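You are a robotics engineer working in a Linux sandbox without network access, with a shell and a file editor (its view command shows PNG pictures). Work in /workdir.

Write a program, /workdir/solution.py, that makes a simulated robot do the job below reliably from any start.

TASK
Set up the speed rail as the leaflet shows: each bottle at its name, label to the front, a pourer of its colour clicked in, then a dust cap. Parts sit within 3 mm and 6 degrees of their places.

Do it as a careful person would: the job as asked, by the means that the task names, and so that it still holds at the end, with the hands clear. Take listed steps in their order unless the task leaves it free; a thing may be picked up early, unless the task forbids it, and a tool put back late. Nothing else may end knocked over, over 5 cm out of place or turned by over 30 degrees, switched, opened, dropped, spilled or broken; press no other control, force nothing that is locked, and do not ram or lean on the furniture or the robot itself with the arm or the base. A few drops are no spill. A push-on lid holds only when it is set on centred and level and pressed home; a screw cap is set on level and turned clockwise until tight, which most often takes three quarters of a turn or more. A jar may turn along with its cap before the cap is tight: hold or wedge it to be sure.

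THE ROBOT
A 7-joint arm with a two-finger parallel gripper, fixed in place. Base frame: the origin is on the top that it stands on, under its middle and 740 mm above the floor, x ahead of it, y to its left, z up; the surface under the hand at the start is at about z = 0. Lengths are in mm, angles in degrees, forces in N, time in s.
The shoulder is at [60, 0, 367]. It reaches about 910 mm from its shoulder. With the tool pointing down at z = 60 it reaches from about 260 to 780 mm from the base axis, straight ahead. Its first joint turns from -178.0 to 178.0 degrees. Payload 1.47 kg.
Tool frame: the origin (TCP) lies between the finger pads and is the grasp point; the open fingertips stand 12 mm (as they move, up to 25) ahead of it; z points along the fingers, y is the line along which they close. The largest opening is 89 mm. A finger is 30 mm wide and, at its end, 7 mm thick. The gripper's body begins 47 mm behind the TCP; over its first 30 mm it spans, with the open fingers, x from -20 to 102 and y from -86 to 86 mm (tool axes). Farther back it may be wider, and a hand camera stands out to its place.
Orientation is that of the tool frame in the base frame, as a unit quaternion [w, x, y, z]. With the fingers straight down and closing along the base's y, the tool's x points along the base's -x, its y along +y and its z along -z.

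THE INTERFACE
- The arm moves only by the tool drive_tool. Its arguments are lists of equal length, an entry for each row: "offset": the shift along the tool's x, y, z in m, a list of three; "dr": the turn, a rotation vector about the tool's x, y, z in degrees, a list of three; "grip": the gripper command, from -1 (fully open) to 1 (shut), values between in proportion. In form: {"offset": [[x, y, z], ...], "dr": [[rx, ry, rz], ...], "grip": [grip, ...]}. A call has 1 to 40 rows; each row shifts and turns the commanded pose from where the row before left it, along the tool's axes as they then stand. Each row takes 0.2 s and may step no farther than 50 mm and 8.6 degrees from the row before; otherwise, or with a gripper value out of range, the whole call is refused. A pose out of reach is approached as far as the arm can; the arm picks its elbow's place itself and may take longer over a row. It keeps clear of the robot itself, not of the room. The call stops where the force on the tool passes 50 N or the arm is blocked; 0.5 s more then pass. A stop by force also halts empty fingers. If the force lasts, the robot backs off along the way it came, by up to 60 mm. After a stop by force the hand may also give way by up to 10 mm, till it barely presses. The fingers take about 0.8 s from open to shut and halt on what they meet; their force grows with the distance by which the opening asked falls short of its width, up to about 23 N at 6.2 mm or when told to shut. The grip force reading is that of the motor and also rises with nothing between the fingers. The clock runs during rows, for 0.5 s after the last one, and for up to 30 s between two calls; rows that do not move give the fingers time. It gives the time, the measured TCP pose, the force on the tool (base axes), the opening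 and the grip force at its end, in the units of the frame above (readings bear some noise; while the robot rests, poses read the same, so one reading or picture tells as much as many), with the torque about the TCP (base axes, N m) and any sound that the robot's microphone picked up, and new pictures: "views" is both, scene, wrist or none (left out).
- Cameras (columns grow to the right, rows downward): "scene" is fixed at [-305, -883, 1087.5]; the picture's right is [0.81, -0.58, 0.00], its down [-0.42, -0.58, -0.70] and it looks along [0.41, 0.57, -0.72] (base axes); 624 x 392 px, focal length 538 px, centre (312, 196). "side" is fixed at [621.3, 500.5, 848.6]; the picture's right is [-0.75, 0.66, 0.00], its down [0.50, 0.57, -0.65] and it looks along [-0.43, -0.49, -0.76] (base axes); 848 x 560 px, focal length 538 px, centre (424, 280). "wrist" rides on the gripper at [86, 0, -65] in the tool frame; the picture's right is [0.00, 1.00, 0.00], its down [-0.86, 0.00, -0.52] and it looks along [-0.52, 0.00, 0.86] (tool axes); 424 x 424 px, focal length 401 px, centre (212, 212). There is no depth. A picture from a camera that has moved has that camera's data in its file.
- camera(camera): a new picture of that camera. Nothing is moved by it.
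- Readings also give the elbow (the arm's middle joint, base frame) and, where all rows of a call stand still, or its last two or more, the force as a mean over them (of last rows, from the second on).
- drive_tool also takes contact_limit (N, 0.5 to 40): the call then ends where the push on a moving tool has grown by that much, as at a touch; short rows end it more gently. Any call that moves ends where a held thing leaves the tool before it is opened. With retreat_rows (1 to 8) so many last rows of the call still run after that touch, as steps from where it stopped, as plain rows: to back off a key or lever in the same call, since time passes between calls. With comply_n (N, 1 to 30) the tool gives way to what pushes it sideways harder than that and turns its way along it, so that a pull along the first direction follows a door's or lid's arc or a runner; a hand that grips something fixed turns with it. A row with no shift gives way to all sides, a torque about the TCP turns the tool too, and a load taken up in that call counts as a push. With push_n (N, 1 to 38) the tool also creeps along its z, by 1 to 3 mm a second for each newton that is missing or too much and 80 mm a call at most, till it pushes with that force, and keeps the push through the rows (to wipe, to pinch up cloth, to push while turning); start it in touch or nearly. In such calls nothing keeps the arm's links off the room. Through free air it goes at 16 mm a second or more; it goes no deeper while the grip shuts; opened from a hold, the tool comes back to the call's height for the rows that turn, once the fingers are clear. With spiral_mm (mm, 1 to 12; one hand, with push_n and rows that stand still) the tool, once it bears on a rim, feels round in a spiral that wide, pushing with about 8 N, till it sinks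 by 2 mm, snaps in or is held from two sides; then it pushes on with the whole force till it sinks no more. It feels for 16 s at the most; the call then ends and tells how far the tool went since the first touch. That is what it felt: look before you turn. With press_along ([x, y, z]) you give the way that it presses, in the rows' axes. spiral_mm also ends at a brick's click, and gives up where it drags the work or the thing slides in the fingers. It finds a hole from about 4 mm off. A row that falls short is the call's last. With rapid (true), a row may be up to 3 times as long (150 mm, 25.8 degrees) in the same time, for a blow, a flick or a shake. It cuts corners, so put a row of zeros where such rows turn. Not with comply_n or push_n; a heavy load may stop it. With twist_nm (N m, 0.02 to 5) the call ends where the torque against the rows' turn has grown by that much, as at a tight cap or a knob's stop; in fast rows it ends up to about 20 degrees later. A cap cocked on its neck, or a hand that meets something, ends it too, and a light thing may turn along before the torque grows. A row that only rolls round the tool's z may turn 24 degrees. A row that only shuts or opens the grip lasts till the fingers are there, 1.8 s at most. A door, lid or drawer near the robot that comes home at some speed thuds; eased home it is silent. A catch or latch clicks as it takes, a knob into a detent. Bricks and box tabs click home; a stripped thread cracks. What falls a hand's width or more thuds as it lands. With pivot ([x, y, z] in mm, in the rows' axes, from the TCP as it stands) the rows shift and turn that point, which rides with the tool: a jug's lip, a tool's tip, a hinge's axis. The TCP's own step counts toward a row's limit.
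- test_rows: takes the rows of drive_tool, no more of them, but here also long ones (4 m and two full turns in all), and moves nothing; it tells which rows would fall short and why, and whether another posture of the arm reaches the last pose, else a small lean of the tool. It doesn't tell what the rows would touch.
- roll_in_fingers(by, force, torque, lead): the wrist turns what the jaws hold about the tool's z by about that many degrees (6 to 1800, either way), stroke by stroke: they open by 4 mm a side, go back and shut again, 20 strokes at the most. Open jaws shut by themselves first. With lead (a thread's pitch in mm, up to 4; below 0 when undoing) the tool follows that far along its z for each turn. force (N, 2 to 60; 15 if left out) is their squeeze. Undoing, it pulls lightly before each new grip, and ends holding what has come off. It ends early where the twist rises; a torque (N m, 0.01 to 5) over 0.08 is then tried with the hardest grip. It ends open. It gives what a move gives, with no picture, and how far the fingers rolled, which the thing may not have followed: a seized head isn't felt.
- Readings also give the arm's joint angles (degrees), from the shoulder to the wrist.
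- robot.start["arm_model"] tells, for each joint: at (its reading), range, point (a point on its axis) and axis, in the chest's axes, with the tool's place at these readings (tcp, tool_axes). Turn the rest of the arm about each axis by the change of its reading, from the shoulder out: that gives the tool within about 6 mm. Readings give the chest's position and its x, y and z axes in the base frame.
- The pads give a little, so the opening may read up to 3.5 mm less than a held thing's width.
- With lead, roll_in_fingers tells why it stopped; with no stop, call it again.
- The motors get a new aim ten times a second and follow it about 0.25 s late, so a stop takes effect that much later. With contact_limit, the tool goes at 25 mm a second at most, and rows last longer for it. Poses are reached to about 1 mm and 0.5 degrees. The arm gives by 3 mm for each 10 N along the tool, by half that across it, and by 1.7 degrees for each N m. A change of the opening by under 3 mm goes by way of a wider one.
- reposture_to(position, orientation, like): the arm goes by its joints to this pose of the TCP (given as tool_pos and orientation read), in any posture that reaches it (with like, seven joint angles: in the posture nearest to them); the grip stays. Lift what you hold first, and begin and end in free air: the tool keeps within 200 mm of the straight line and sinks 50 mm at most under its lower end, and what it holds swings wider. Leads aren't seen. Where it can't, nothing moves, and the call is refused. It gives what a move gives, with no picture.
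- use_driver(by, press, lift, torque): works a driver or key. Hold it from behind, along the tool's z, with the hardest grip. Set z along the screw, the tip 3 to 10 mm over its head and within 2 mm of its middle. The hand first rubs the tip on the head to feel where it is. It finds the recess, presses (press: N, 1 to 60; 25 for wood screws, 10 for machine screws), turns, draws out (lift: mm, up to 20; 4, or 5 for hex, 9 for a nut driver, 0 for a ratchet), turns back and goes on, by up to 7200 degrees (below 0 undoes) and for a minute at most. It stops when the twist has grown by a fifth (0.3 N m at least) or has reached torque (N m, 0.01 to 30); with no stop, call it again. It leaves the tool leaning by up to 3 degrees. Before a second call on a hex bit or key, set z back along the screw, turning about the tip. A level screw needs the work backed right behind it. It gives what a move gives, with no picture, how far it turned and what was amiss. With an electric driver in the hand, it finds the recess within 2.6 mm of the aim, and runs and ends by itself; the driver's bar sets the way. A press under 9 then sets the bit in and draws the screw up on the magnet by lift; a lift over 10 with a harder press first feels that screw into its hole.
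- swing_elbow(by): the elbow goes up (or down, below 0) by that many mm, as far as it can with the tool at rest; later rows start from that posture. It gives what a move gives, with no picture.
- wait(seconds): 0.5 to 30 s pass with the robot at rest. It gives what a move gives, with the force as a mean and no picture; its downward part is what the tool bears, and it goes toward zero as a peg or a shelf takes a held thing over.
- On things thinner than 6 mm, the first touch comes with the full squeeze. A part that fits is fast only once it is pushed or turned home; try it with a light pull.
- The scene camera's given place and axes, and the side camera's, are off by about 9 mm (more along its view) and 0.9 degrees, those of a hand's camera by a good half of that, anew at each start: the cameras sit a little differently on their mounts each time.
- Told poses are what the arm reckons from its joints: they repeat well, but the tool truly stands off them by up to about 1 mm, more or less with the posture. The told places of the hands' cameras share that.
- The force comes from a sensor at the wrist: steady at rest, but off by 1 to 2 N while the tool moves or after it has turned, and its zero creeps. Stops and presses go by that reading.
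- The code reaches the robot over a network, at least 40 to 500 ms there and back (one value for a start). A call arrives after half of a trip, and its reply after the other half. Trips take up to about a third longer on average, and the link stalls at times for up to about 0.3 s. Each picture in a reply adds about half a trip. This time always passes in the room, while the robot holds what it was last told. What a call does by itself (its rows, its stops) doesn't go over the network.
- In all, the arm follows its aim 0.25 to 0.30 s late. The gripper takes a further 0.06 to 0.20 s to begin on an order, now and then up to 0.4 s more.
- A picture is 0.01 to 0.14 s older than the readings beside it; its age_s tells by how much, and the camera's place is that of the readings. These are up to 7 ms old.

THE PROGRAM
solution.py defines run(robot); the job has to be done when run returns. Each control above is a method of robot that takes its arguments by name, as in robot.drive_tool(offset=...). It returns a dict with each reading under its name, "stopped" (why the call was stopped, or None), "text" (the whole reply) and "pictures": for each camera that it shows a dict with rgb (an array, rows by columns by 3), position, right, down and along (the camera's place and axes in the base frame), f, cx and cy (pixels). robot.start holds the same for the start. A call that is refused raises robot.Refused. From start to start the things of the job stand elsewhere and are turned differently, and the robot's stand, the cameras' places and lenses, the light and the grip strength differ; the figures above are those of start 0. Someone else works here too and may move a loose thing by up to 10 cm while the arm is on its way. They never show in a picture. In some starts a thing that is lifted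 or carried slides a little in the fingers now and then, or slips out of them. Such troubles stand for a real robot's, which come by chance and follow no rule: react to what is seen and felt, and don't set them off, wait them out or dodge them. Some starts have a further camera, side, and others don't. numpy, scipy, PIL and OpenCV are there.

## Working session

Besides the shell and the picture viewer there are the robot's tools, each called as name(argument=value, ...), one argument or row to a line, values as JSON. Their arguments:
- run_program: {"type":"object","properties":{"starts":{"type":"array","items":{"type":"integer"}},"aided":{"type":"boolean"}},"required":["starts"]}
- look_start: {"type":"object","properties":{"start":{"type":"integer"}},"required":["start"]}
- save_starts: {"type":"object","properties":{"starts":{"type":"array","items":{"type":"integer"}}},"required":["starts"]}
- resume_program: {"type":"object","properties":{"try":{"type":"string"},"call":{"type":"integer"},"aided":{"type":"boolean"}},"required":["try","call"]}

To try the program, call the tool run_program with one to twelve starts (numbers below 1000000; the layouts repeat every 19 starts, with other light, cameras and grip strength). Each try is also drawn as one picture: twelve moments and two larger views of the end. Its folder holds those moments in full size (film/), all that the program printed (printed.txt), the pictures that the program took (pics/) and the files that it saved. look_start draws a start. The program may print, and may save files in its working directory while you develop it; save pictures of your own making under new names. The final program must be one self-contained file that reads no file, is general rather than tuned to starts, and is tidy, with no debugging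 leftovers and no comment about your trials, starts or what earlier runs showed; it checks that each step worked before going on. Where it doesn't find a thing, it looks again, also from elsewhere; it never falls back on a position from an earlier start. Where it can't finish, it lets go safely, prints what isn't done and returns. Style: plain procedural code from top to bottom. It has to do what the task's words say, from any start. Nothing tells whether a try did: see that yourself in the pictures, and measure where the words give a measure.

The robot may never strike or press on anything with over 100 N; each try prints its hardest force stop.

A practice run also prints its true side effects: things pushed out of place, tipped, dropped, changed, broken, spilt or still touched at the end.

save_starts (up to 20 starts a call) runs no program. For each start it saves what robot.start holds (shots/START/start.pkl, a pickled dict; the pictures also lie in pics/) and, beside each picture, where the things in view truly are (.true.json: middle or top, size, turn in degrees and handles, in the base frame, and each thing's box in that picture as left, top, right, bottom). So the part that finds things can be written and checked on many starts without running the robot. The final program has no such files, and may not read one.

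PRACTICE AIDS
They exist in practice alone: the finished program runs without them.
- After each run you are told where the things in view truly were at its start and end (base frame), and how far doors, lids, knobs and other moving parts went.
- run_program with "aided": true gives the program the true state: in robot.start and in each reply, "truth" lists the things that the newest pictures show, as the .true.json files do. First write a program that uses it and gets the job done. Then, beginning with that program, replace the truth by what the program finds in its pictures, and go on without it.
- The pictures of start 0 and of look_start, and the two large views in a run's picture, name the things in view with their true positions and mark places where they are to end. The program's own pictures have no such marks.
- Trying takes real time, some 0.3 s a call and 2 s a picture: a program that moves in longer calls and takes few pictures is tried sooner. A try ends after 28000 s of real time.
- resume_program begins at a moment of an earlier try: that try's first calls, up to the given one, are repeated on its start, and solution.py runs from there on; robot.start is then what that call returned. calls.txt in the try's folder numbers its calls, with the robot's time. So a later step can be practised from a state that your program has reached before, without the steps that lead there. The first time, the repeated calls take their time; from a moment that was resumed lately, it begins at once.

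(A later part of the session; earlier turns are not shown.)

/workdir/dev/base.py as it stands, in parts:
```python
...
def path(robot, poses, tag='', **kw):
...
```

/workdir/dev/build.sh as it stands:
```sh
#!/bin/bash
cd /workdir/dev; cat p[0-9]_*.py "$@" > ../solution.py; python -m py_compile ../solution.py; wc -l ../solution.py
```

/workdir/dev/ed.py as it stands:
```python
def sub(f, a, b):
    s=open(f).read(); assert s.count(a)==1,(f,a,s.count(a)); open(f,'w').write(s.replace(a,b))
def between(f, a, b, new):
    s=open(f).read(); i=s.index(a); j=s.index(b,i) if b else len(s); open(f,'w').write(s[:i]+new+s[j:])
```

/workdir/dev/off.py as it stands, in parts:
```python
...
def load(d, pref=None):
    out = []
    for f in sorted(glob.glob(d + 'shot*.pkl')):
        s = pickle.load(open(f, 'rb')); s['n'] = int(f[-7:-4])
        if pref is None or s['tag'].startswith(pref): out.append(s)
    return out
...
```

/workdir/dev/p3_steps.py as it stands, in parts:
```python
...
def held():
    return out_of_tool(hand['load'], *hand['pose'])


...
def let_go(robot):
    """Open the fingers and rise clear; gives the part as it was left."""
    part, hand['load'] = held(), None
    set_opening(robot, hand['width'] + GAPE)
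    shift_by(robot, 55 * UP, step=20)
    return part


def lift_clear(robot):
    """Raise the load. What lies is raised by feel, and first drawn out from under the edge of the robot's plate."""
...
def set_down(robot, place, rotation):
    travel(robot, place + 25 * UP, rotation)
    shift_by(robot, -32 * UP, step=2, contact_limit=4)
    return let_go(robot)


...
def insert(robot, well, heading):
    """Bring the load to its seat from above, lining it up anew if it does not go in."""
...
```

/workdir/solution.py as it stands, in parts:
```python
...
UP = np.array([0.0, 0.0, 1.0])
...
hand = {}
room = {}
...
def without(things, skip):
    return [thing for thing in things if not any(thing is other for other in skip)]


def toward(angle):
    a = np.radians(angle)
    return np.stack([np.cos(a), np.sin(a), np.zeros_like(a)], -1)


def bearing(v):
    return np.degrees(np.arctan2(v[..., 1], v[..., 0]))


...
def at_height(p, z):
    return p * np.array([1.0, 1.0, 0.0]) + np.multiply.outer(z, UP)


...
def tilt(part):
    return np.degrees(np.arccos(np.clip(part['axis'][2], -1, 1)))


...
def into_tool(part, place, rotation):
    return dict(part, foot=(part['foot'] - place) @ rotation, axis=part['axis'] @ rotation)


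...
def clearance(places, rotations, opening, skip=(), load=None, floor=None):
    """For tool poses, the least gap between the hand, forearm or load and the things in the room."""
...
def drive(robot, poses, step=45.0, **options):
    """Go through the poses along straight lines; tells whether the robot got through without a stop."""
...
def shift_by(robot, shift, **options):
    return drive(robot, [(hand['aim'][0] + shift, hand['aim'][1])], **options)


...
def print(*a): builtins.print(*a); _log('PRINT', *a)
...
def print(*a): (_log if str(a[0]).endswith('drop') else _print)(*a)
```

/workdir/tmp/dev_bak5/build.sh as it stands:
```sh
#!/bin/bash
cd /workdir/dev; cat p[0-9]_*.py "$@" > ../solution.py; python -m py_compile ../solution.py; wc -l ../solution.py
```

```bash
cd /workdir && grep -n -B9 -A3 "caught" runs/030_start73/log.txt | cut -c1-230 | head -70; echo ...; grep -n "read_label \[, yellow" runs/030_start73/log.txt | cut -c1-200 | tail -5
```

```text
349- 1983 c1058 parts [brown pourer [155.1, 72.4, 4.8] t67 b141 s0.86/0.63, blue pourer [308.3, -364.0, 13.5] t89 b108 s0.92/0.65, yellow pourer [258.4, 311.4, 2.6] t0 b0 s0.93/0.92, black cap [307.7, -516.9, 12.4] t0 b0 s0.92/0.9
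350- 2016 c1064 locate [, pourer, 4] -> [blue pourer [308.9, -364.0, 13.3] t90 b110 s0.89/0.79, [v229, v230]]
351- 2016 c1064 plan_transfer [blue pourer [308.9, -364.0, 13.3] t90 b110 s0.89/0.79, 4] -> None
352- 2016 c1064 plan_rearranging [blue pourer [308.9, -364.0, 13.3] t90 b110 s0.89/0.79] -> [[[298.9, -338.1, 32.2], h-58/l22], 27.5, 6.0, False]
353- 2023 c1067   refine pick_up [v231] blue pourer [308.0, -363.3, 13.3] t90 b110 s0.75/0.85 moved [-0.9, 0.8, 0.0]
354- 2028 c1069   ! [302.0, -337.5, 32.4] off 3.2 [-50, 37, -4, 116, 5, 47, 0] [3.0, 1.7, 0.3] w 28.8   
355- 2030 c1071   ! [301.8, -337.9, 33.2] off 59.2 [-50, 37, -4, 116, 5, 47, 0] [2.6, 0.5, -0.1] w 28.8 stopped in row 2: the force on the tool changed by as much as was aske  
356- 2035 c1074   ! [298.9, -338.6, 87.5] off 3.0 [-50, 29, -5, 118, 4, 53, 0] [0.3, 0.1, -0.4] w 45.2   
357- 2035 c1074 let_go [] -> blue pourer [315.9, -360.9, 15.3] t89 b122 s0.87/0.80
358: 2035 c1074 PRINT tonic pourer: the pourer is caught on something
359- 2045 c1082 locate [, pourer, 4] -> [blue pourer [310.3, -363.0, 13.8] t89 b113 s0.89/0.82, [v232, v233]]
360- 2045 c1082 plan_transfer [blue pourer [310.3, -363.0, 13.8] t89 b113 s0.89/0.82, 4] -> None
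361- 2045 c1082 plan_rearranging [blue pourer [310.3, -363.0, 13.8] t89 b113 s0.89/0.82] -> [[[299.8, -337.7, 32.0], h-67/l15], 27.5, 0.0, False]
362- 2053 c1086   refine pick_up [v234] blue pourer [309.8, -363.0, 13.8] t89 b113 s0.75/0.90 moved [-0.5, 0.0, 0.0]
363- 2061 c1090   ! [300.1, -338.1, 51.9] off 40.1 [-48, 30, -6, 125, 10, 38, 3] [-0.1, -0.1, -0.3] w 27.6 stopped in row 2: the force on the tool changed by as much as was aske  
364- 2063 c1091   ! [300.0, -338.6, 32.6] off 0.8 [-49, 34, -6, 124, 11, 36, 2] [0.2, -0.8, 1.1] w 27.6 stopped in row 1: the force on the tool changed by as much as was aske  
365- 2067 c1093 let_go [] -> blue pourer [310.3, -363.6, 15.0] t90 b112 s0.88/0.81
366: 2067 c1093 PRINT tonic pourer: the pourer is caught on something
367- 2077 c1101 locate [, pourer, 4] -> [blue pourer [306.0, -366.2, 12.8] t89 b113 s0.89/0.86, [v235, v236]]
368- 2077 c1101 plan_transfer [blue pourer [306.0, -366.2, 12.8] t89 b113 s0.89/0.86, 4] -> None
369- 2077 c1101 plan_rearranging [blue pourer [306.0, -366.2, 12.8] t89 b113 s0.89/0.86] -> [[[295.2, -341.1, 31.2], h-67/l15], 27.5, 0.0, False]
370- 2086 c1105   refine pick_up [v237] blue pourer [305.7, -365.5, 12.8] t89 b113 s0.75/0.85 moved [-0.3, 0.6, 0.0]
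371- 2090 c1107   ! [297.6, -339.1, 31.8] off 3.3 [-48, 34, -7, 124, 12, 36, 0] [4.3, 2.0, -0.2] w 27.6   
372- 2094 c1109   ! [296.4, -340.3, 50.5] off 41.3 [-47, 31, -8, 125, 11, 38, 1] [3.7, -0.5, -1.8] w 27.6 stopped in row 2: the force on the tool changed by as much as was aske  
373- 2095 c1110   ! [296.5, -340.4, 34.5] off 2.7 [-48, 33, -7, 124, 12, 37, 0] [3.7, -1.1, -1.5] w 27.6 stopped in row 1: the force on the tool changed by as much as was aske  
374- 2100 c1112 let_go [] -> blue pourer [307.7, -366.1, 16.5] t89 b113 s0.88/0.86
375: 2100 c1112 PRINT tonic pourer: the pourer is caught on something
376- 2102 c1114   ! [293.9, -341.2, 144.6] off 2.7 [-45, 17, -11, 126, 7, 51, 4] [-0.1, -0.1, -0.6] w 51.1   
377- 2110 c1120 locate [, pourer, 4] -> [blue pourer [310.9, -372.0, 4.7] t68 b115 s0.93/0.73, [v238, v239]]
378- 2110 c1120 plan_transfer [blue pourer [310.9, -372.0, 4.7] t68 b115 s0.93/0.73, 4] -> None
...
243: 1395 c735 read_label [, yellow bottle [260.2, -285.3, 6.0] t0 b0 s0.67/0.80, []] -> True
426: 2381 c1269 read_label [, yellow bottle [259.0, -284.2, 5.9] t0 b0 s0.68/0.84, []] -> True
458: 2450 c1311 read_label [, yellow bottle [259.2, -284.3, 5.9] t0 b0 s0.58/0.83, []] -> True
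562: 3029 c1640 read_label [, yellow bottle [259.0, -284.7, 5.9] t0 b0 s0.57/0.88, []] -> True
583: 3098 c1685 read_label [, yellow bottle [259.4, -284.6, 5.9] t0 b0 s0.51/0.87, []] -> True
```

```bash
cd /workdir && python dev/shots.py runs/030_start73 3 1.0 229 230 234 >/dev/null 2>&1; ls -la tmp/m.png
```

```text
-rw-r--r-- 1 agent agent 541719 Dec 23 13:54 tmp/m.png
```

View /workdir/tmp/m.png

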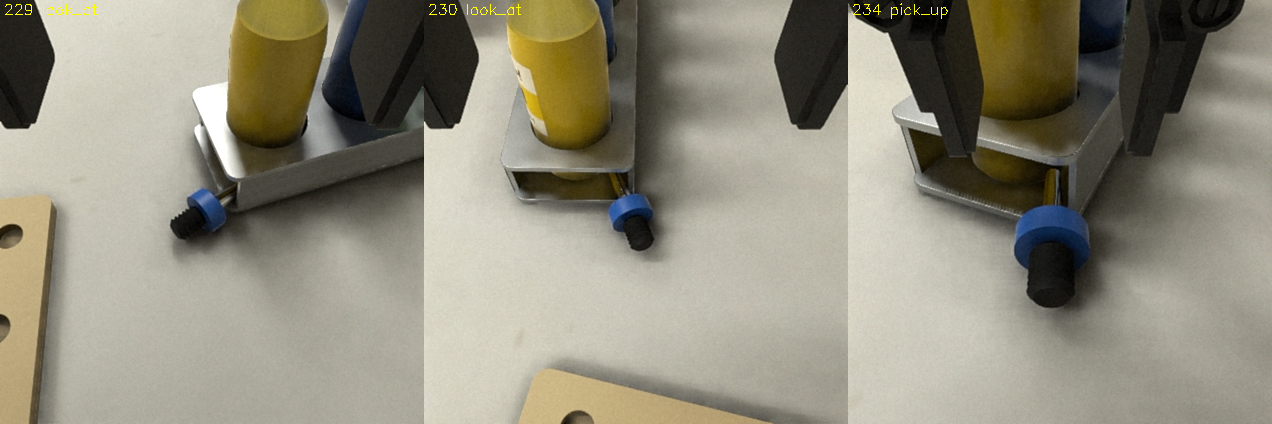

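```bash
cd /workdir && cat dev/shots.py && python dev/shots.py 030_start73 3 1.0 229 230 234; ls -la tmp/m.png
```

```text
import sys, glob, pickle, numpy as np, cv2
# usage: shots.py rundir cols scale [numbers...]
d, cols, sc = sys.argv[1], int(sys.argv[2]), float(sys.argv[3])
d = sorted(glob.glob('runs/*/'))[-1] if d == 'last' else glob.glob('runs/%s*/' % d)[0]
fs = [d + 'shot%03d.pkl' % int(n) for n in sys.argv[4:]] or sorted(glob.glob(d + 'shot*.pkl'))
ims = []
for f in fs:
    s = pickle.load(open(f, 'rb')); c = s['pic']; im = c['rgb'][..., ::-1]
    if im.shape[0] != 424:
        v = s['p'] - c['position']; z = v @ c['along']; u0 = int(c['cx'] + c['f'] * (v @ c['right']) / z); v0 = int(c['cy'] + c['f'] * (v @ c['down']) / z)
        im = cv2.resize(cv2.getRectSubPix(np.ascontiguousarray(im), (160, 160), (u0, v0)), (424, 424), interpolation=cv2.INTER_CUBIC)
    else:
        im = np.clip(im * (215 / np.percentile(im, 97)), 0, 255).astype(np.uint8)[::-1, ::-1]
    im = cv2.resize(np.ascontiguousarray(im), None, fx=sc, fy=sc, interpolation=cv2.INTER_CUBIC if sc > 1 else cv2.INTER_AREA)
    cv2.putText(im, f[-7:-4] + ' ' + s['tag'], (3, 14), 0, 0.5, (0, 255, 255), 1); ims.append(im)
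while len(ims) % cols: ims.append(np.zeros_like(ims[0]))
cv2.imwrite('tmp/m.png', np.vstack([np.hstack(ims[r:r + cols]) for r in range(0, len(ims), cols)]))
-rw-r--r-- 1 agent agent 764832 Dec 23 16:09 tmp/m.png
```

View /workdir/tmp/m.png

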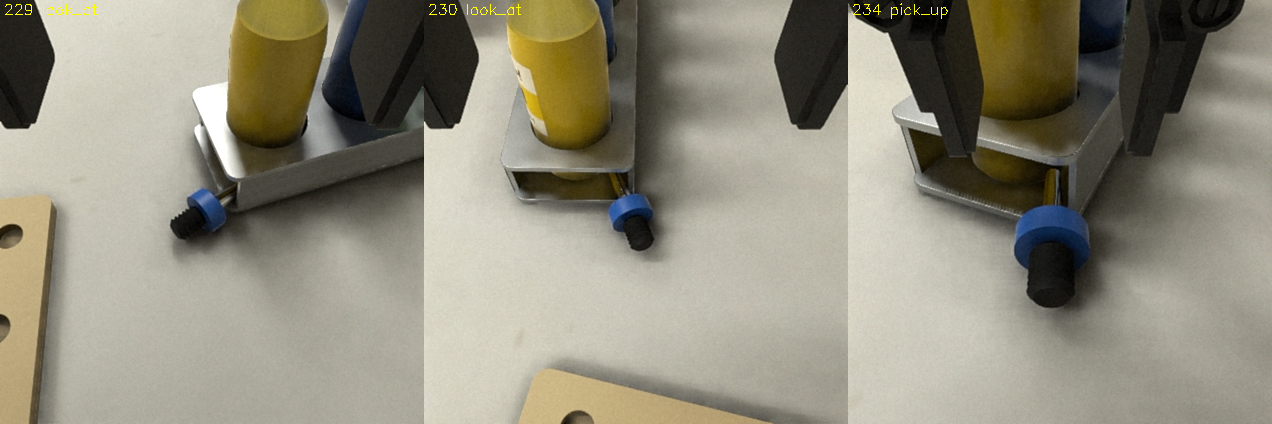

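```bash
cd /workdir/dev && cat > /tmp/e2.py <<'EOF'
from ed import *
f='p3_steps.py'
between(f,'def lift_clear(robot):','def set_down(robot','''def lift_clear(robot):
    """Raise the load. What lies is first drawn out from under anything that overhangs it, and raised by feel."""
    load, (place, rotation) = hand['load'], hand['aim']
    if tilt(held()) < 30:
        shift_by(robot, 50 * UP, step=15)
        return
    ways = toward(bearing(held()['axis']) + np.array([0, 180, 45, 135, 225, 315, 90, 270]))
    spots = place + np.concatenate([far * ways for far in range(0, 150, 15)])
    gaps = clearance(spots + 10 * UP, np.tile(rotation, (len(spots), 1, 1)), hand['width'], room['trays'], load)
    if not drive(robot, [(spots[np.argmax(gaps > -2)] + rise * UP, rotation) for rise in (1, 60)], contact_limit=12):
        drive(robot, [(at_height(hand['aim'][0], place[2]), rotation)], contact_limit=6)
        room['loose'].append(let_go(robot))
        raise RuntimeError(f"the {load['kind']} is caught on something")


''')
EOF
PYTHONPATH=. python /tmp/e2.py && cd .. && dev/build.sh && awk 'length>120' solution.py | wc -l && cat > /tmp/t.py <<'EOF'
import pickle, numpy as np, sys
sys.path.insert(0,'/workdir')
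import solution as S
s=pickle.load(open('/workdir/runs/030_start73/shot234.pkl','rb'))
S.room.update(s['room'])
part=[p for p in S.room['loose'] if p['colour']=='blue' and p['kind']=='pourer'][0]
place=s['p']-52*S.UP; R=s['R']
S.room['loose']=S.without(S.room['loose'],[part])
S.hand.update(load=S.into_tool(part,place,R),aim=(place,R),pose=(place,R),width=27.6)
S.drive=lambda robot,poses,**k:(print([np.round(p-place,1) for p,_ in poses],k),True)[1]
S.lift_clear(None)
place=place+[100,-50,0]; S.hand.update(aim=(place,R),pose=(place,R)); S.lift_clear(None)
EOF
python /tmp/t.py
```

```text
1529 ../solution.py
0
[array([ 11.5, -27.7,   1. ]), array([ 11.5, -27.7,  60. ])] {'contact_limit': 12}
[array([0., 0., 1.]), array([ 0.,  0., 60.])] {'contact_limit': 12}
```

run_program(
  starts=[110,111,112,113,114,115],
  aided=false,
)

```text
start 110: the program ran to its end; ended at 1314 s after 778 calls; force stops 0; side effects: none; picture: runs/031_start110/film.png
truly, at the start (base frame, mm): speed rail middle [229.0, 102.0, 21.0], turned -104.0 degrees; cola syrup bottle middle [287.0, 380.0, 78.0], turned -76.0 degrees; dust cap middle [245.0, -385.0, 33.0], turned -61.0 degrees; orange syrup bottle middle [118.0, -176.0, 78.0], turned -130.0 degrees; dust cap middle [170.0, 473.0, 33.0], turned -84.0 degrees; berry syrup bottle middle [418.0, 367.0, 78.0], turned -75.0 degrees; dust cap middle [238.0, 495.0, 33.0], turned 86.0 degrees; lime syrup bottle middle [279.0, -179.0, 78.0], turned -62.0 degrees; dust cap middle [297.0, -356.0, 33.0], turned -61.0 degrees; tonic syrup bottle middle [396.0, -171.0, 78.0], turned -114.0 degrees; dust cap middle [350.0, -327.0, 33.0], turned -61.0 degrees; lemon syrup bottle middle [97.0, 394.0, 78.0], turned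 -77.0 degrees; dust cap middle [290.0, 485.0, 33.0], turned -84.0 degrees; brown pourer middle [219.0, -339.0, 37.0], turned -151.0 degrees; orange pourer middle [285.0, 538.0, 37.0], turned -174.0 degrees; red pourer middle [165.0, 526.0, 37.0], turned -174.0 degrees
truly, at the end (base frame, mm): speed rail middle [229.0, 102.0, 21.0], turned -104.0 degrees; cola syrup bottle middle [271.0, 277.0, 84.0], turned -103.0 degrees; dust cap middle [272.0, 278.0, 195.0], turned -9.0 degrees; orange syrup bottle middle [255.0, 208.0, 84.0], turned -104.0 degrees; dust cap middle [221.0, 68.0, 195.0], turned -176.0 degrees; berry syrup bottle middle [238.0, 137.0, 84.0], turned -104.0 degrees; dust cap middle [256.0, 208.0, 195.0], turned 0.0 degrees; lime syrup bottle middle [220.0, 68.0, 84.0], turned -102.0 degrees; dust cap middle [185.0, -73.0, 195.0], turned -20.0 degrees; tonic syrup bottle middle [202.0, -2.0, 84.0], turned -102.0 degrees; dust cap middle [203.0, -2.0, 195.0], turned -27.0 degrees; lemon syrup bottle middle [186.0, -73.0, 84.0], turned -103.0 degrees; dust cap middle [238.0, 137.0, 195.0], turned -163.0 degrees; brown pourer middle [271.0, 277.0, 175.0], turned -99.0 degrees; orange pourer middle [255.0, 208.0, 175.0], turned 106.0 degrees; red pourer middle [238.0, 137.0, 175.0], turned 94.0 degrees
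The speed rail is set up.

start 111: the program ran to its end; ended at 1303 s after 838 calls; force stops 0; side effects: none; picture: runs/031_start111/film.png
truly, at the start (base frame, mm): speed rail middle [262.0, -102.0, 21.0], turned -90.0 degrees; cola syrup bottle middle [289.0, 185.0, 78.0], turned -71.0 degrees; dust cap middle [263.0, -517.0, 33.0], turned -103.0 degrees; orange syrup bottle middle [68.0, -330.0, 78.0], turned -139.0 degrees; dust cap middle [198.0, 260.0, 33.0], turned -91.0 degrees; berry syrup bottle middle [374.0, 149.0, 78.0], turned -51.0 degrees; dust cap middle [240.0, 265.0, 33.0], turned -133.0 degrees; lime syrup bottle middle [367.0, -281.0, 78.0], turned -61.0 degrees; dust cap middle [307.0, -517.0, 33.0], turned 96.0 degrees; tonic syrup bottle middle [397.0, -384.0, 78.0], turned -68.0 degrees; dust cap middle [380.0, -544.0, 33.0], turned -103.0 degrees; lemon syrup bottle middle [-35.0, 429.0, 24.0], turned 155.0 degrees; dust cap middle [322.0, 268.0, 33.0], turned -33.0 degrees; brown pourer middle [275.0, -466.0, 37.0], turned 167.0 degrees; orange pourer middle [319.0, 310.0, 37.0], turned 179.0 degrees; red pourer middle [199.0, 313.0, 37.0], turned 179.0 degrees
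truly, at the end (base frame, mm): speed rail middle [262.0, -102.0, 21.0], turned -90.0 degrees; cola syrup bottle middle [263.0, 78.0, 84.0], turned -90.0 degrees; dust cap middle [260.0, -139.0, 195.0], turned -72.0 degrees; orange syrup bottle middle [263.0, 5.0, 84.0], turned -90.0 degrees; dust cap middle [263.0, -66.0, 195.0], turned -151.0 degrees; berry syrup bottle middle [263.0, -66.0, 84.0], turned -91.0 degrees; dust cap middle [264.0, 5.0, 195.0], turned -151.0 degrees; lime syrup bottle middle [261.0, -139.0, 84.0], turned -90.0 degrees; dust cap middle [262.0, -210.0, 195.0], turned 161.0 degrees; tonic syrup bottle middle [261.0, -210.0, 84.0], turned -91.0 degrees; dust cap middle [262.0, -284.0, 195.0], turned 11.0 degrees; lemon syrup bottle middle [261.0, -283.0, 84.0], turned -90.0 degrees; dust cap middle [263.0, 77.0, 195.0], turned -81.0 degrees; brown pourer middle [263.0, 78.0, 175.0], turned -133.0 degrees; orange pourer middle [263.0, 5.0, 175.0], turned 106.0 degrees; red pourer middle [263.0, -66.0, 175.0], turned 130.0 degrees
The speed rail is set up.

start 112: the program ran to its end; ended at 1466 s after 854 calls; force stops 0; side effects: none; picture: runs/031_start112/film.png
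truly, at the start (base frame, mm): speed rail middle [230.0, 100.0, 21.0], turned -80.0 degrees; cola syrup bottle middle [360.0, 264.0, 78.0], turned -101.0 degrees; dust cap middle [188.0, -334.0, 33.0], turned -115.0 degrees; orange syrup bottle middle [125.0, -204.0, 78.0], turned -79.0 degrees; dust cap middle [256.0, 423.0, 33.0], turned -82.0 degrees; berry syrup bottle middle [367.0, 343.0, 78.0], turned -77.0 degrees; dust cap middle [327.0, 446.0, 33.0], turned -51.0 degrees; lime syrup bottle middle [302.0, -180.0, 78.0], turned -57.0 degrees; dust cap middle [243.0, -360.0, 33.0], turned -115.0 degrees; tonic syrup bottle middle [419.0, -168.0, 78.0], turned 60.0 degrees; dust cap middle [297.0, -385.0, 33.0], turned -115.0 degrees; lemon syrup bottle middle [123.0, 394.0, 78.0], turned -157.0 degrees; dust cap middle [375.0, 440.0, 33.0], turned -82.0 degrees; brown pourer middle [211.0, -286.0, 37.0], turned 155.0 degrees; orange pourer middle [367.0, 492.0, 37.0], turned -172.0 degrees; red pourer middle [249.0, 476.0, 37.0], turned -172.0 degrees
truly, at the end (base frame, mm): speed rail middle [230.0, 100.0, 21.0], turned -80.0 degrees; cola syrup bottle middle [200.0, 277.0, 84.0], turned -81.0 degrees; dust cap middle [249.0, -6.0, 195.0], turned -39.0 degrees; orange syrup bottle middle [212.0, 206.0, 84.0], turned -80.0 degrees; dust cap middle [237.0, 64.0, 195.0], turned -105.0 degrees; berry syrup bottle middle [223.0, 134.0, 84.0], turned -82.0 degrees; dust cap middle [223.0, 134.0, 195.0], turned -71.0 degrees; lime syrup bottle middle [236.0, 64.0, 84.0], turned -81.0 degrees; dust cap middle [259.0, -78.0, 195.0], turned -37.0 degrees; tonic syrup bottle middle [249.0, -6.0, 84.0], turned -81.0 degrees; dust cap middle [200.0, 277.0,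 195.0], turned -53.0 degrees; lemon syrup bottle middle [259.0, -77.0, 84.0], turned -82.0 degrees; dust cap middle [212.0, 206.0, 195.0], turned -129.0 degrees; brown pourer middle [200.0, 277.0, 175.0], turned -117.0 degrees; orange pourer middle [212.0, 206.0, 175.0], turned 137.0 degrees; red pourer middle [223.0, 134.0, 175.0], turned 143.0 degrees
tonic bottle: the bottle slipped out of the fingers
lime cap: the cap slipped out of the fingers
The speed rail is set up.

start 113: the program ran to its end; ended at 1287 s after 764 calls; force stops 0; side effects: none; picture: runs/031_start113/film.png
truly, at the start (base frame, mm): speed rail middle [238.0, 99.0, 21.0], turned -94.0 degrees; cola syrup bottle middle [366.0, 283.0, 78.0], turned -100.0 degrees; dust cap middle [201.0, -315.0, 33.0], turned -103.0 degrees; orange syrup bottle middle [107.0, -190.0, 78.0], turned -134.0 degrees; dust cap middle [268.0, 531.0, 33.0], turned 173.0 degrees; berry syrup bottle middle [346.0, 365.0, 78.0], turned -93.0 degrees; dust cap middle [331.0, 500.0, 33.0], turned -122.0 degrees; lime syrup bottle middle [372.0, -93.0, 78.0], turned -49.0 degrees; dust cap middle [260.0, -329.0, 33.0], turned -103.0 degrees; tonic syrup bottle middle [320.0, -180.0, 78.0], turned -100.0 degrees; dust cap middle [318.0, -343.0, 33.0], turned -103.0 degrees; lemon syrup bottle middle [93.0, 387.0, 78.0], turned -92.0 degrees; dust cap middle [364.0, 474.0, 33.0], turned -130.0 degrees; brown pourer middle [214.0, -264.0, 37.0], turned 167.0 degrees; orange pourer middle [410.0, 513.0, 37.0], turned 148.0 degrees; red pourer middle [308.0, 576.0, 37.0], turned 148.0 degrees
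truly, at the end (base frame, mm): speed rail middle [238.0, 99.0, 21.0], turned -94.0 degrees; cola syrup bottle middle [250.0, 280.0, 84.0], turned -95.0 degrees; dust cap middle [229.0, -9.0, 195.0], turned -41.0 degrees; orange syrup bottle middle [245.0, 208.0, 84.0], turned -94.0 degrees; dust cap middle [250.0, 280.0, 195.0], turned 103.0 degrees; berry syrup bottle middle [240.0, 136.0, 84.0], turned -94.0 degrees; dust cap middle [245.0, 209.0, 195.0], turned 174.0 degrees; lime syrup bottle middle [235.0, 64.0, 84.0], turned -93.0 degrees; dust cap middle [227.0, -82.0, 195.0], turned -47.0 degrees; tonic syrup bottle middle [229.0, -9.0, 84.0], turned -94.0 degrees; dust cap middle [234.0, 64.0, 195.0], turned -53.0 degrees; lemon syrup bottle middle [226.0, -82.0, 84.0], turned -94.0 degrees; dust cap middle [240.0, 137.0, 195.0], turned 112.0 degrees; brown pourer middle [250.0, 280.0, 175.0], turned -131.0 degrees; orange pourer middle [245.0, 208.0, 175.0], turned 42.0 degrees; red pourer middle [240.0, 136.0, 175.0], turned 132.0 degrees
The speed rail is set up.

start 114: the program ran to its end; ended at 1347 s after 922 calls; force stops 0; side effects: none; picture: runs/031_start114/film.png
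truly, at the start (base frame, mm): speed rail middle [253.0, -99.0, 21.0], turned -88.0 degrees; cola syrup bottle middle [287.0, 180.0, 78.0], turned -76.0 degrees; dust cap middle [246.0, -575.0, 33.0], turned 161.0 degrees; orange syrup bottle middle [69.0, -249.0, 78.0], turned -124.0 degrees; dust cap middle [279.0, 296.0, 33.0], turned -170.0 degrees; berry syrup bottle middle [422.0, 180.0, 78.0], turned -112.0 degrees; dust cap middle [325.0, 289.0, 33.0], turned -79.0 degrees; lime syrup bottle middle [289.0, -379.0, 78.0], turned -60.0 degrees; dust cap middle [291.0, -550.0, 33.0], turned -82.0 degrees; tonic syrup bottle middle [385.0, -367.0, 78.0], turned -89.0 degrees; dust cap middle [351.0, -542.0, 33.0], turned -82.0 degrees; lemon syrup bottle middle [120.0, 336.0, 24.0], turned 175.0 degrees; dust cap middle [384.0, 300.0, 33.0], turned -79.0 degrees; brown pourer middle [225.0, -505.0, 37.0], turned -172.0 degrees; orange pourer middle [374.0, 352.0, 37.0], turned -169.0 degrees; red pourer middle [256.0, 329.0, 37.0], turned -169.0 degrees
truly, at the end (base frame, mm): speed rail middle [253.0, -99.0, 21.0], turned -88.0 degrees; cola syrup bottle middle [247.0, 81.0, 84.0], turned -88.0 degrees; dust cap middle [261.0, -279.0, 195.0], turned -142.0 degrees; orange syrup bottle middle [251.0, 9.0, 84.0], turned -88.0 degrees; dust cap middle [251.0, 9.0, 195.0], turned 162.0 degrees; berry syrup bottle middle [252.0, -64.0, 84.0], turned -89.0 degrees; dust cap middle [253.0, -64.0, 195.0], turned -125.0 degrees; lime syrup bottle middle [254.0, -135.0, 84.0], turned -88.0 degrees; dust cap middle [254.0, -135.0, 195.0], turned -20.0 degrees; tonic syrup bottle middle [258.0, -208.0, 84.0], turned -88.0 degrees; dust cap middle [259.0, -208.0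, 195.0], turned -61.0 degrees; lemon syrup bottle middle [261.0, -279.0, 84.0], turned -90.0 degrees; dust cap middle [248.0, 82.0, 195.0], turned -119.0 degrees; brown pourer middle [247.0, 81.0, 175.0], turned -69.0 degrees; orange pourer middle [251.0, 9.0, 175.0], turned -56.0 degrees; red pourer middle [252.0, -64.0, 175.0], turned 79.0 degrees
orange pourer: the pourer slipped out of the fingers
The speed rail is set up.

start 115: the program ran to its end; ended at 1798 s after 1017 calls; force stops 0; side effects: none; picture: runs/031_start115/film.png
truly, at the start (base frame, mm): speed rail middle [215.0, 104.0, 21.0], turned -92.0 degrees; cola syrup bottle middle [299.0, 391.0, 78.0], turned -85.0 degrees; dust cap middle [293.0, -360.0, 33.0], turned -79.0 degrees; orange syrup bottle middle [116.0, -197.0, 78.0], turned -102.0 degrees; dust cap middle [281.0, 516.0, 33.0], turned -111.0 degrees; berry syrup bottle middle [426.0, 368.0, 78.0], turned 45.0 degrees; dust cap middle [337.0, 494.0, 33.0], turned -111.0 degrees; lime syrup bottle middle [266.0, -172.0, 78.0], turned -53.0 degrees; dust cap middle [348.0, -368.0, 33.0], turned 141.0 degrees; tonic syrup bottle middle [421.0, -175.0, 78.0], turned -121.0 degrees; dust cap middle [394.0, -341.0, 33.0], turned -86.0 degrees; lemon syrup bottle middle [107.0, 327.0, 78.0], turned -158.0 degrees; dust cap middle [393.0, 473.0, 33.0], turned -111.0 degrees; brown pourer middle [283.0, -308.0, 37.0], turned -169.0 degrees; orange pourer middle [412.0, 522.0, 37.0], turned 159.0 degrees; red pourer middle [300.0, 565.0, 37.0], turned 159.0 degrees
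truly, at the end (base frame, mm): speed rail middle [215.0, 104.0, 21.0], turned -92.0 degrees; cola syrup bottle middle [222.0, 285.0, 84.0], turned -91.0 degrees; dust cap middle [213.0, -3.0, 195.0], turned -21.0 degrees; orange syrup bottle middle [220.0, 214.0, 84.0], turned -92.0 degrees; dust cap middle [221.0, 214.0, 195.0], turned -179.0 degrees; berry syrup bottle middle [217.0, 141.0, 84.0], turned -92.0 degrees; dust cap middle [217.0, 141.0, 195.0], turned -173.0 degrees; lime syrup bottle middle [215.0, 68.0, 84.0], turned -92.0 degrees; dust cap middle [208.0, -75.0, 195.0], turned -161.0 degrees; tonic syrup bottle middle [212.0, -3.0, 84.0], turned -92.0 degrees; dust cap middle [224.0, 286.0, 195.0], turned -131.0 degrees; lemon syrup bottle middle [208.0, -74.0, 84.0], turned -93.0 degrees; dust cap middle [215.0, 67.0, 195.0], turned -168.0 degrees; brown pourer middle [222.0, 285.0, 175.0], turned -171.0 degrees; orange pourer middle [220.0, 214.0, 175.0], turned 49.0 degrees; red pourer middle [217.0, 141.0, 175.0], turned 49.0 degrees
cola bottle: the bottle slipped out of the fingers
cola pourer: the pourer slipped out of the fingers
cola cap: the cap slipped out of the fingers
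cola cap: the cap slipped out of the fingers
The speed rail is set up.
```

View /workdir/runs/031_start115/film.png

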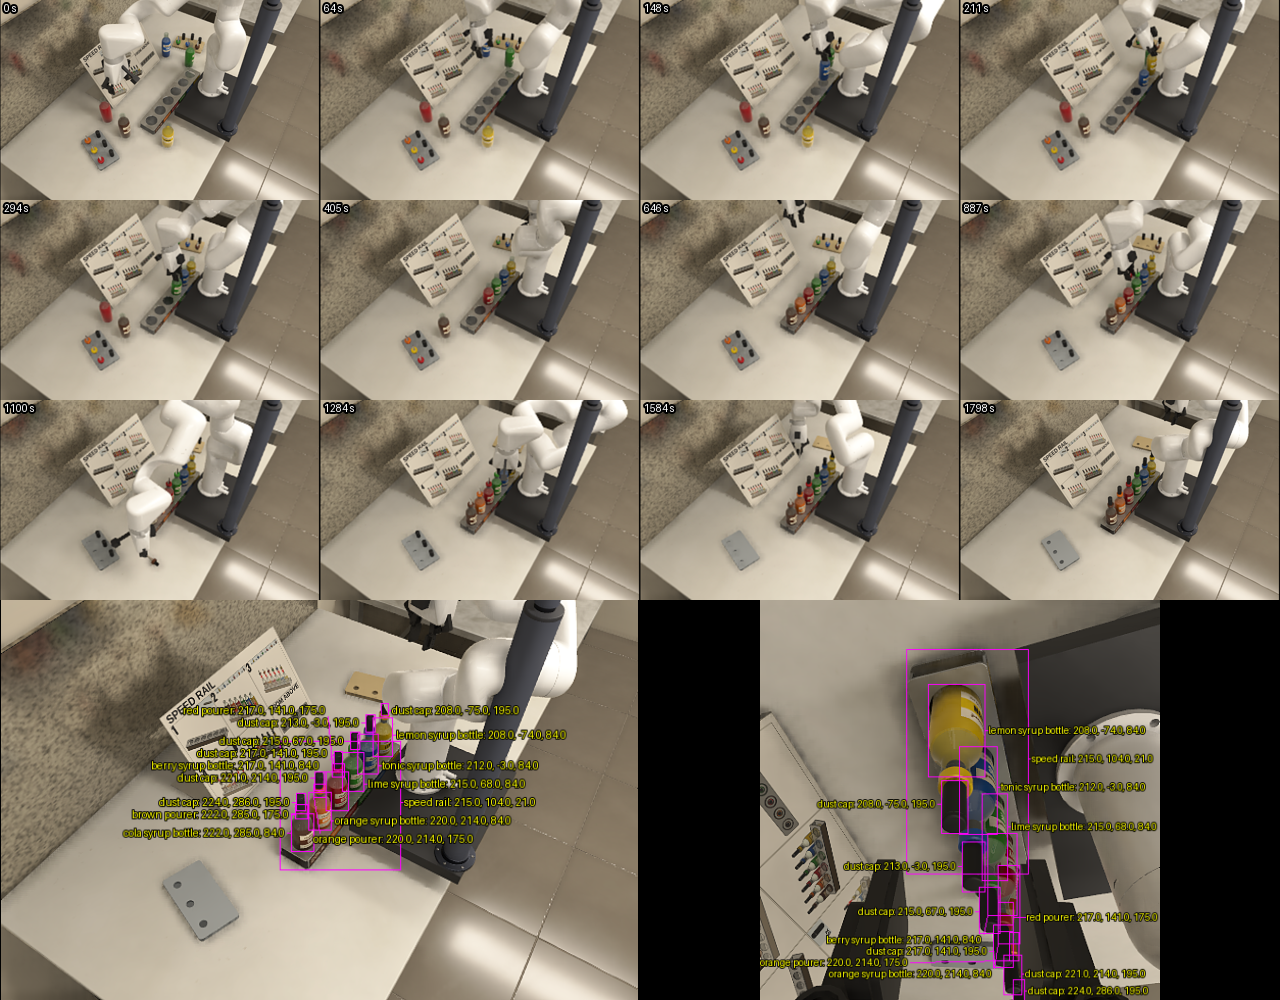

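```bash
cd /workdir && cp solution.py tmp/solution_031.py && ls runs/031_start115 runs/031_start115/film | head -40; ls runs/031_start115/pics | tail -4
```

```text
runs/031_start115:
calls.txt
film
film.png
pics
printed.txt
solution.py

runs/031_start115/film:
00_0s.png
01_64s.png
02_148s.png
03_211s.png
04_294s.png
05_405s.png
06_646s.png
07_887s.png
08_1100s.png
09_1284s.png
10_1584s.png
11_1798s.png
984_wrist.json
984_wrist.png
990_wrist.json
990_wrist.png
```

run_program(
  starts=[116,117,118,119,120,121],
  aided=false,
)

```text
start 116: the program ran to its end; ended at 1255 s after 868 calls; force stops 0; side effects: none; picture: runs/032_start116/film.png
truly, at the start (base frame, mm): speed rail middle [242.0, 99.0, 21.0], turned -106.0 degrees; cola syrup bottle middle [291.0, 372.0, 78.0], turned -73.0 degrees; dust cap middle [151.0, -332.0, 33.0], turned -105.0 degrees; orange syrup bottle middle [166.0, -182.0, 78.0], turned -111.0 degrees; dust cap middle [278.0, 475.0, 33.0], turned -85.0 degrees; berry syrup bottle middle [433.0, 370.0, 78.0], turned -106.0 degrees; dust cap middle [322.0, 488.0, 33.0], turned -42.0 degrees; lime syrup bottle middle [283.0, -182.0, 78.0], turned -97.0 degrees; dust cap middle [209.0, -347.0, 33.0], turned -105.0 degrees; tonic syrup bottle middle [426.0, -163.0, 78.0], turned -96.0 degrees; dust cap middle [255.0, -379.0, 33.0], turned 134.0 degrees; lemon syrup bottle middle [188.0, 370.0, 78.0], turned -94.0 degrees; dust cap middle [398.0, 485.0, 33.0], turned -85.0 degrees; brown pourer middle [165.0, -280.0, 37.0], turned 165.0 degrees; orange pourer middle [394.0, 538.0, 37.0], turned -175.0 degrees; red pourer middle [274.0, 528.0, 37.0], turned -175.0 degrees
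truly, at the end (base frame, mm): speed rail middle [242.0, 99.0, 21.0], turned -106.0 degrees; cola syrup bottle middle [293.0, 273.0, 84.0], turned -107.0 degrees; dust cap middle [191.0, -73.0, 195.0], turned -51.0 degrees; orange syrup bottle middle [273.0, 203.0, 84.0], turned -106.0 degrees; dust cap middle [233.0, 66.0, 195.0], turned -154.0 degrees; berry syrup bottle middle [252.0, 135.0, 84.0], turned -106.0 degrees; dust cap middle [252.0, 136.0, 195.0], turned -118.0 degrees; lime syrup bottle middle [232.0, 65.0, 84.0], turned -106.0 degrees; dust cap middle [212.0, -4.0, 195.0], turned -54.0 degrees; tonic syrup bottle middle [211.0, -4.0, 84.0], turned -106.0 degrees; dust cap middle [294.0, 273.0, 195.0], turned 178.0 degrees; lemon syrup bottle middle [190.0, -73.0, 84.0], turned -107.0 degrees; dust cap middle [274.0, 203.0, 195.0], turned -156.0 degrees; brown pourer middle [293.0, 273.0, 175.0], turned -139.0 degrees; orange pourer middle [273.0, 203.0, 175.0], turned 48.0 degrees; red pourer middle [252.0, 135.0, 175.0], turned 103.0 degrees
cola bottle: the bottle slipped out of the fingers
tonic pourer: the pourer slipped out of the fingers
The speed rail is set up.

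start 117: the program ran to its end; ended at 1344 s after 873 calls; force stops 0; side effects: none; picture: runs/032_start117/film.png
truly, at the start (base frame, mm): speed rail middle [252.0, 103.0, 21.0], turned -102.0 degrees; cola syrup bottle middle [287.0, 380.0, 78.0], turned -76.0 degrees; dust cap middle [227.0, -326.0, 33.0], turned 66.0 degrees; orange syrup bottle middle [172.0, -177.0, 78.0], turned -101.0 degrees; dust cap middle [237.0, 519.0, 33.0], turned -109.0 degrees; berry syrup bottle middle [386.0, 354.0, 78.0], turned -92.0 degrees; dust cap middle [294.0, 500.0, 33.0], turned -109.0 degrees; lime syrup bottle middle [267.0, -182.0, 78.0], turned -61.0 degrees; dust cap middle [266.0, -346.0, 33.0], turned -116.0 degrees; tonic syrup bottle middle [352.0, -173.0, 78.0], turned -115.0 degrees; dust cap middle [303.0, -379.0, 33.0], turned -153.0 degrees; lemon syrup bottle middle [88.0, 393.0, 78.0], turned -117.0 degrees; dust cap middle [350.0, 480.0, 33.0], turned -109.0 degrees; brown pourer middle [235.0, -273.0, 37.0], turned 154.0 degrees; orange pourer middle [368.0, 530.0, 37.0], turned 161.0 degrees; red pourer middle [255.0, 570.0, 37.0], turned 161.0 degrees
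truly, at the end (base frame, mm): speed rail middle [252.0, 103.0, 21.0], turned -102.0 degrees; cola syrup bottle middle [291.0, 279.0, 84.0], turned -103.0 degrees; dust cap middle [229.0, -2.0, 195.0], turned 105.0 degrees; orange syrup bottle middle [276.0, 208.0, 84.0], turned -101.0 degrees; dust cap middle [276.0, 209.0, 195.0], turned 166.0 degrees; berry syrup bottle middle [259.0, 139.0, 84.0], turned -103.0 degrees; dust cap middle [258.0, 139.0, 195.0], turned 172.0 degrees; lime syrup bottle middle [243.0, 68.0, 84.0], turned -103.0 degrees; dust cap middle [213.0, -75.0, 195.0], turned -69.0 degrees; tonic syrup bottle middle [228.0, -2.0, 84.0], turned -102.0 degrees; dust cap middle [291.0, 279.0, 195.0], turned -105.0 degrees; lemon syrup bottle middle [213.0, -75.0, 84.0], turned -104.0 degrees; dust cap middle [244.0, 68.0, 195.0], turned 178.0 degrees; brown pourer middle [291.0, 279.0, 175.0], turned -140.0 degrees; orange pourer middle [276.0, 208.0, 175.0], turned 52.0 degrees; red pourer middle [259.0, 139.0, 175.0], turned 76.0 degrees
lemon bottle: the bottle slipped out of the fingers
The speed rail is set up.

start 118: the program ran to its end; ended at 1122 s after 796 calls; force stops 0; side effects: none; picture: runs/032_start118/film.png
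truly, at the start (base frame, mm): speed rail middle [293.0, 48.0, 21.0], turned -84.0 degrees; cola syrup bottle middle [287.0, 330.0, 78.0], turned -76.0 degrees; dust cap middle [243.0, -414.0, 33.0], turned -123.0 degrees; orange syrup bottle middle [113.0, -199.0, 78.0], turned -127.0 degrees; dust cap middle [200.0, 468.0, 33.0], turned -115.0 degrees; berry syrup bottle middle [448.0, 335.0, 78.0], turned -94.0 degrees; dust cap middle [255.0, 428.0, 33.0], turned 17.0 degrees; lime syrup bottle middle [287.0, -230.0, 78.0], turned -59.0 degrees; dust cap middle [318.0, -389.0, 33.0], turned -84.0 degrees; tonic syrup bottle middle [427.0, -228.0, 78.0], turned -93.0 degrees; dust cap middle [395.0, -397.0, 33.0], turned -46.0 degrees; lemon syrup bottle middle [77.0, 280.0, 78.0], turned -120.0 degrees; dust cap middle [308.0, 417.0, 33.0], turned -115.0 degrees; brown pourer middle [253.0, -343.0, 37.0], turned -174.0 degrees; orange pourer middle [331.0, 465.0, 37.0], turned 155.0 degrees; red pourer middle [222.0, 516.0, 37.0], turned 155.0 degrees
truly, at the end (base frame, mm): speed rail middle [293.0, 48.0, 21.0], turned -84.0 degrees; cola syrup bottle middle [274.0, 227.0, 84.0], turned -85.0 degrees; dust cap middle [313.0, -131.0, 195.0], turned -54.0 degrees; orange syrup bottle middle [281.0, 155.0, 84.0], turned -82.0 degrees; dust cap middle [274.0, 227.0, 195.0], turned 179.0 degrees; berry syrup bottle middle [290.0, 82.0, 84.0], turned -84.0 degrees; dust cap middle [281.0, 155.0, 195.0], turned -43.0 degrees; lime syrup bottle middle [297.0, 11.0, 84.0], turned -85.0 degrees; dust cap middle [298.0, 12.0, 195.0], turned -24.0 degrees; tonic syrup bottle middle [305.0, -60.0, 84.0], turned -84.0 degrees; dust cap middle [305.0, -59.0, 195.0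], turned 7.0 degrees; lemon syrup bottle middle [313.0, -131.0, 84.0], turned -84.0 degrees; dust cap middle [290.0, 82.0, 195.0], turned -169.0 degrees; brown pourer middle [274.0, 227.0, 175.0], turned -116.0 degrees; orange pourer middle [281.0, 155.0, 175.0], turned 107.0 degrees; red pourer middle [290.0, 82.0, 175.0], turned 77.0 degrees
The speed rail is set up.

start 119: the program ran to its end; ended at 1288 s after 870 calls; force stops 0; side effects: none; picture: runs/032_start119/film.png
truly, at the start (base frame, mm): speed rail middle [266.0, 95.0, 21.0], turned -93.0 degrees; cola syrup bottle middle [289.0, 385.0, 78.0], turned -70.0 degrees; dust cap middle [224.0, -363.0, 33.0], turned -86.0 degrees; orange syrup bottle middle [130.0, -198.0, 78.0], turned -78.0 degrees; dust cap middle [289.0, 475.0, 33.0], turned 123.0 degrees; berry syrup bottle middle [443.0, 381.0, 78.0], turned -99.0 degrees; dust cap middle [365.0, 476.0, 33.0], turned -101.0 degrees; lime syrup bottle middle [287.0, -180.0, 78.0], turned -59.0 degrees; dust cap middle [283.0, -359.0, 33.0], turned -86.0 degrees; tonic syrup bottle middle [388.0, -175.0, 78.0], turned 149.0 degrees; dust cap middle [343.0, -355.0, 33.0], turned -86.0 degrees; lemon syrup bottle middle [72.0, 365.0, 78.0], turned -156.0 degrees; dust cap middle [424.0, 464.0, 33.0], turned -101.0 degrees; brown pourer middle [220.0, -310.0, 37.0], turned -176.0 degrees; orange pourer middle [434.0, 517.0, 37.0], turned 169.0 degrees; red pourer middle [316.0, 539.0, 37.0], turned 169.0 degrees
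truly, at the end (base frame, mm): speed rail middle [266.0, 95.0, 21.0], turned -93.0 degrees; cola syrup bottle middle [276.0, 276.0, 84.0], turned -92.0 degrees; dust cap middle [258.0, -84.0, 195.0], turned -23.0 degrees; orange syrup bottle middle [272.0, 204.0, 84.0], turned -91.0 degrees; dust cap middle [262.0, 60.0, 195.0], turned 55.0 degrees; berry syrup bottle middle [267.0, 131.0, 84.0], turned -93.0 degrees; dust cap middle [266.0, 131.0, 195.0], turned -163.0 degrees; lime syrup bottle middle [263.0, 60.0, 84.0], turned -93.0 degrees; dust cap middle [259.0, -13.0, 195.0], turned -30.0 degrees; tonic syrup bottle middle [259.0, -12.0, 84.0], turned -92.0 degrees; dust cap middle [276.0, 276.0, 195.0], turned -37.0 degrees; lemon syrup bottle middle [258.0, -84.0, 84.0], turned -90.0 degrees; dust cap middle [272.0, 204.0, 195.0], turned -157.0 degrees; brown pourer middle [276.0, 276.0, 175.0], turned -126.0 degrees; orange pourer middle [272.0, 204.0, 175.0], turned 53.0 degrees; red pourer middle [267.0, 131.0, 175.0], turned 99.0 degrees
lemon pourer: the pourer slipped out of the fingers
cola pourer: the pourer slipped out of the fingers
The speed rail is set up.

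start 120: the program ran to its end; ended at 1265 s after 881 calls; force stops 0; side effects: none; picture: runs/032_start120/film.png
truly, at the start (base frame, mm): speed rail middle [254.0, -2.0, 21.0], turned -77.0 degrees; cola syrup bottle middle [287.0, 280.0, 78.0], turned -76.0 degrees; dust cap middle [203.0, -441.0, 33.0], turned -79.0 degrees; orange syrup bottle middle [97.0, -180.0, 78.0], turned -82.0 degrees; dust cap middle [168.0, 390.0, 33.0], turned -85.0 degrees; berry syrup bottle middle [438.0, 293.0, 78.0], turned -90.0 degrees; dust cap middle [228.0, 395.0, 33.0], turned -85.0 degrees; lime syrup bottle middle [271.0, -280.0, 78.0], turned -63.0 degrees; dust cap middle [261.0, -429.0, 33.0], turned -79.0 degrees; tonic syrup bottle middle [375.0, -279.0, 78.0], turned -117.0 degrees; dust cap middle [320.0, -417.0, 33.0], turned -79.0 degrees; lemon syrup bottle middle [117.0, 275.0, 78.0], turned -103.0 degrees; dust cap middle [288.0, 400.0, 33.0], turned -85.0 degrees; brown pourer middle [192.0, -389.0, 37.0], turned -169.0 degrees; orange pourer middle [283.0, 453.0, 37.0], turned -175.0 degrees; red pourer middle [163.0, 443.0, 37.0], turned -175.0 degrees
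truly, at the end (base frame, mm): speed rail middle [254.0, -2.0, 21.0], turned -77.0 degrees; cola syrup bottle middle [211.0, 173.0, 84.0], turned -77.0 degrees; dust cap middle [295.0, -178.0, 195.0], turned 7.0 degrees; orange syrup bottle middle [230.0, 104.0, 84.0], turned -75.0 degrees; dust cap middle [229.0, 105.0, 195.0], turned -144.0 degrees; berry syrup bottle middle [246.0, 33.0, 84.0], turned -78.0 degrees; dust cap middle [245.0, 33.0, 195.0], turned -138.0 degrees; lime syrup bottle middle [263.0, -37.0, 84.0], turned -76.0 degrees; dust cap middle [278.0, -108.0, 195.0], turned 1.0 degrees; tonic syrup bottle middle [278.0, -107.0, 84.0], turned -77.0 degrees; dust cap middle [263.0, -37.0, 195.0], turned -6.0 degrees; lemon syrup bottle middle [295.0, -177.0, 84.0], turned -77.0 degrees; dust cap middle [210.0, 173.0, 195.0], turned -132.0 degrees; brown pourer middle [211.0, 173.0, 175.0], turned -60.0 degrees; orange pourer middle [230.0, 104.0, 175.0], turned 132.0 degrees; red pourer middle [246.0, 33.0, 175.0], turned 84.0 degrees
lime pourer: the pourer slipped out of the fingers
lemon pourer: the pourer slipped out of the fingers
The speed rail is set up.

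start 121: the program ran to its end; ended at 1307 s after 817 calls; force stops 0; side effects: none; picture: runs/032_start121/film.png
truly, at the start (base frame, mm): speed rail middle [275.0, 0.0, 21.0], turned -86.0 degrees; cola syrup bottle middle [377.0, 186.0, 78.0], turned -87.0 degrees; dust cap middle [249.0, -428.0, 33.0], turned -102.0 degrees; orange syrup bottle middle [127.0, -187.0, 78.0], turned -85.0 degrees; dust cap middle [178.0, 358.0, 33.0], turned 101.0 degrees; berry syrup bottle middle [290.0, 282.0, 78.0], turned -70.0 degrees; dust cap middle [239.0, 366.0, 33.0], turned -92.0 degrees; lime syrup bottle middle [154.0, -278.0, 78.0], turned -48.0 degrees; dust cap middle [307.0, -441.0, 33.0], turned -102.0 degrees; tonic syrup bottle middle [447.0, -264.0, 78.0], turned -91.0 degrees; dust cap middle [366.0, -454.0, 33.0], turned -102.0 degrees; lemon syrup bottle middle [103.0, 258.0, 78.0], turned -146.0 degrees; dust cap middle [299.0, 364.0, 33.0], turned -92.0 degrees; brown pourer middle [260.0, -376.0, 37.0], turned 168.0 degrees; orange pourer middle [300.0, 417.0, 37.0], turned 178.0 degrees; red pourer middle [180.0, 420.0, 37.0], turned 178.0 degrees
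truly, at the end (base frame, mm): speed rail middle [275.0, 0.0, 21.0], turned -86.0 degrees; cola syrup bottle middle [263.0, 181.0, 84.0], turned -87.0 degrees; dust cap middle [280.0, -36.0, 195.0], turned -32.0 degrees; orange syrup bottle middle [267.0, 108.0, 84.0], turned -85.0 degrees; dust cap middle [264.0, 182.0, 195.0], turned 33.0 degrees; berry syrup bottle middle [272.0, 36.0, 84.0], turned -87.0 degrees; dust cap middle [268.0, 109.0, 195.0], turned -147.0 degrees; lime syrup bottle middle [279.0, -36.0, 84.0], turned -87.0 degrees; dust cap middle [284.0, -109.0, 195.0], turned -38.0 degrees; tonic syrup bottle middle [284.0, -108.0, 84.0], turned -86.0 degrees; dust cap middle [289.0, -180.0, 195.0], turned -44.0 degrees; lemon syrup bottle middle [289.0, -180.0, 84.0], turned -87.0 degrees; dust cap middle [271.0, 36.0, 195.0], turned -141.0 degrees; brown pourer middle [263.0, 181.0, 175.0], turned -122.0 degrees; orange pourer middle [267.0, 108.0, 175.0], turned 116.0 degrees; red pourer middle [272.0, 36.0, 175.0], turned 140.0 degrees
lime bottle: the bottle slipped out of the fingers
The speed rail is set up.
```

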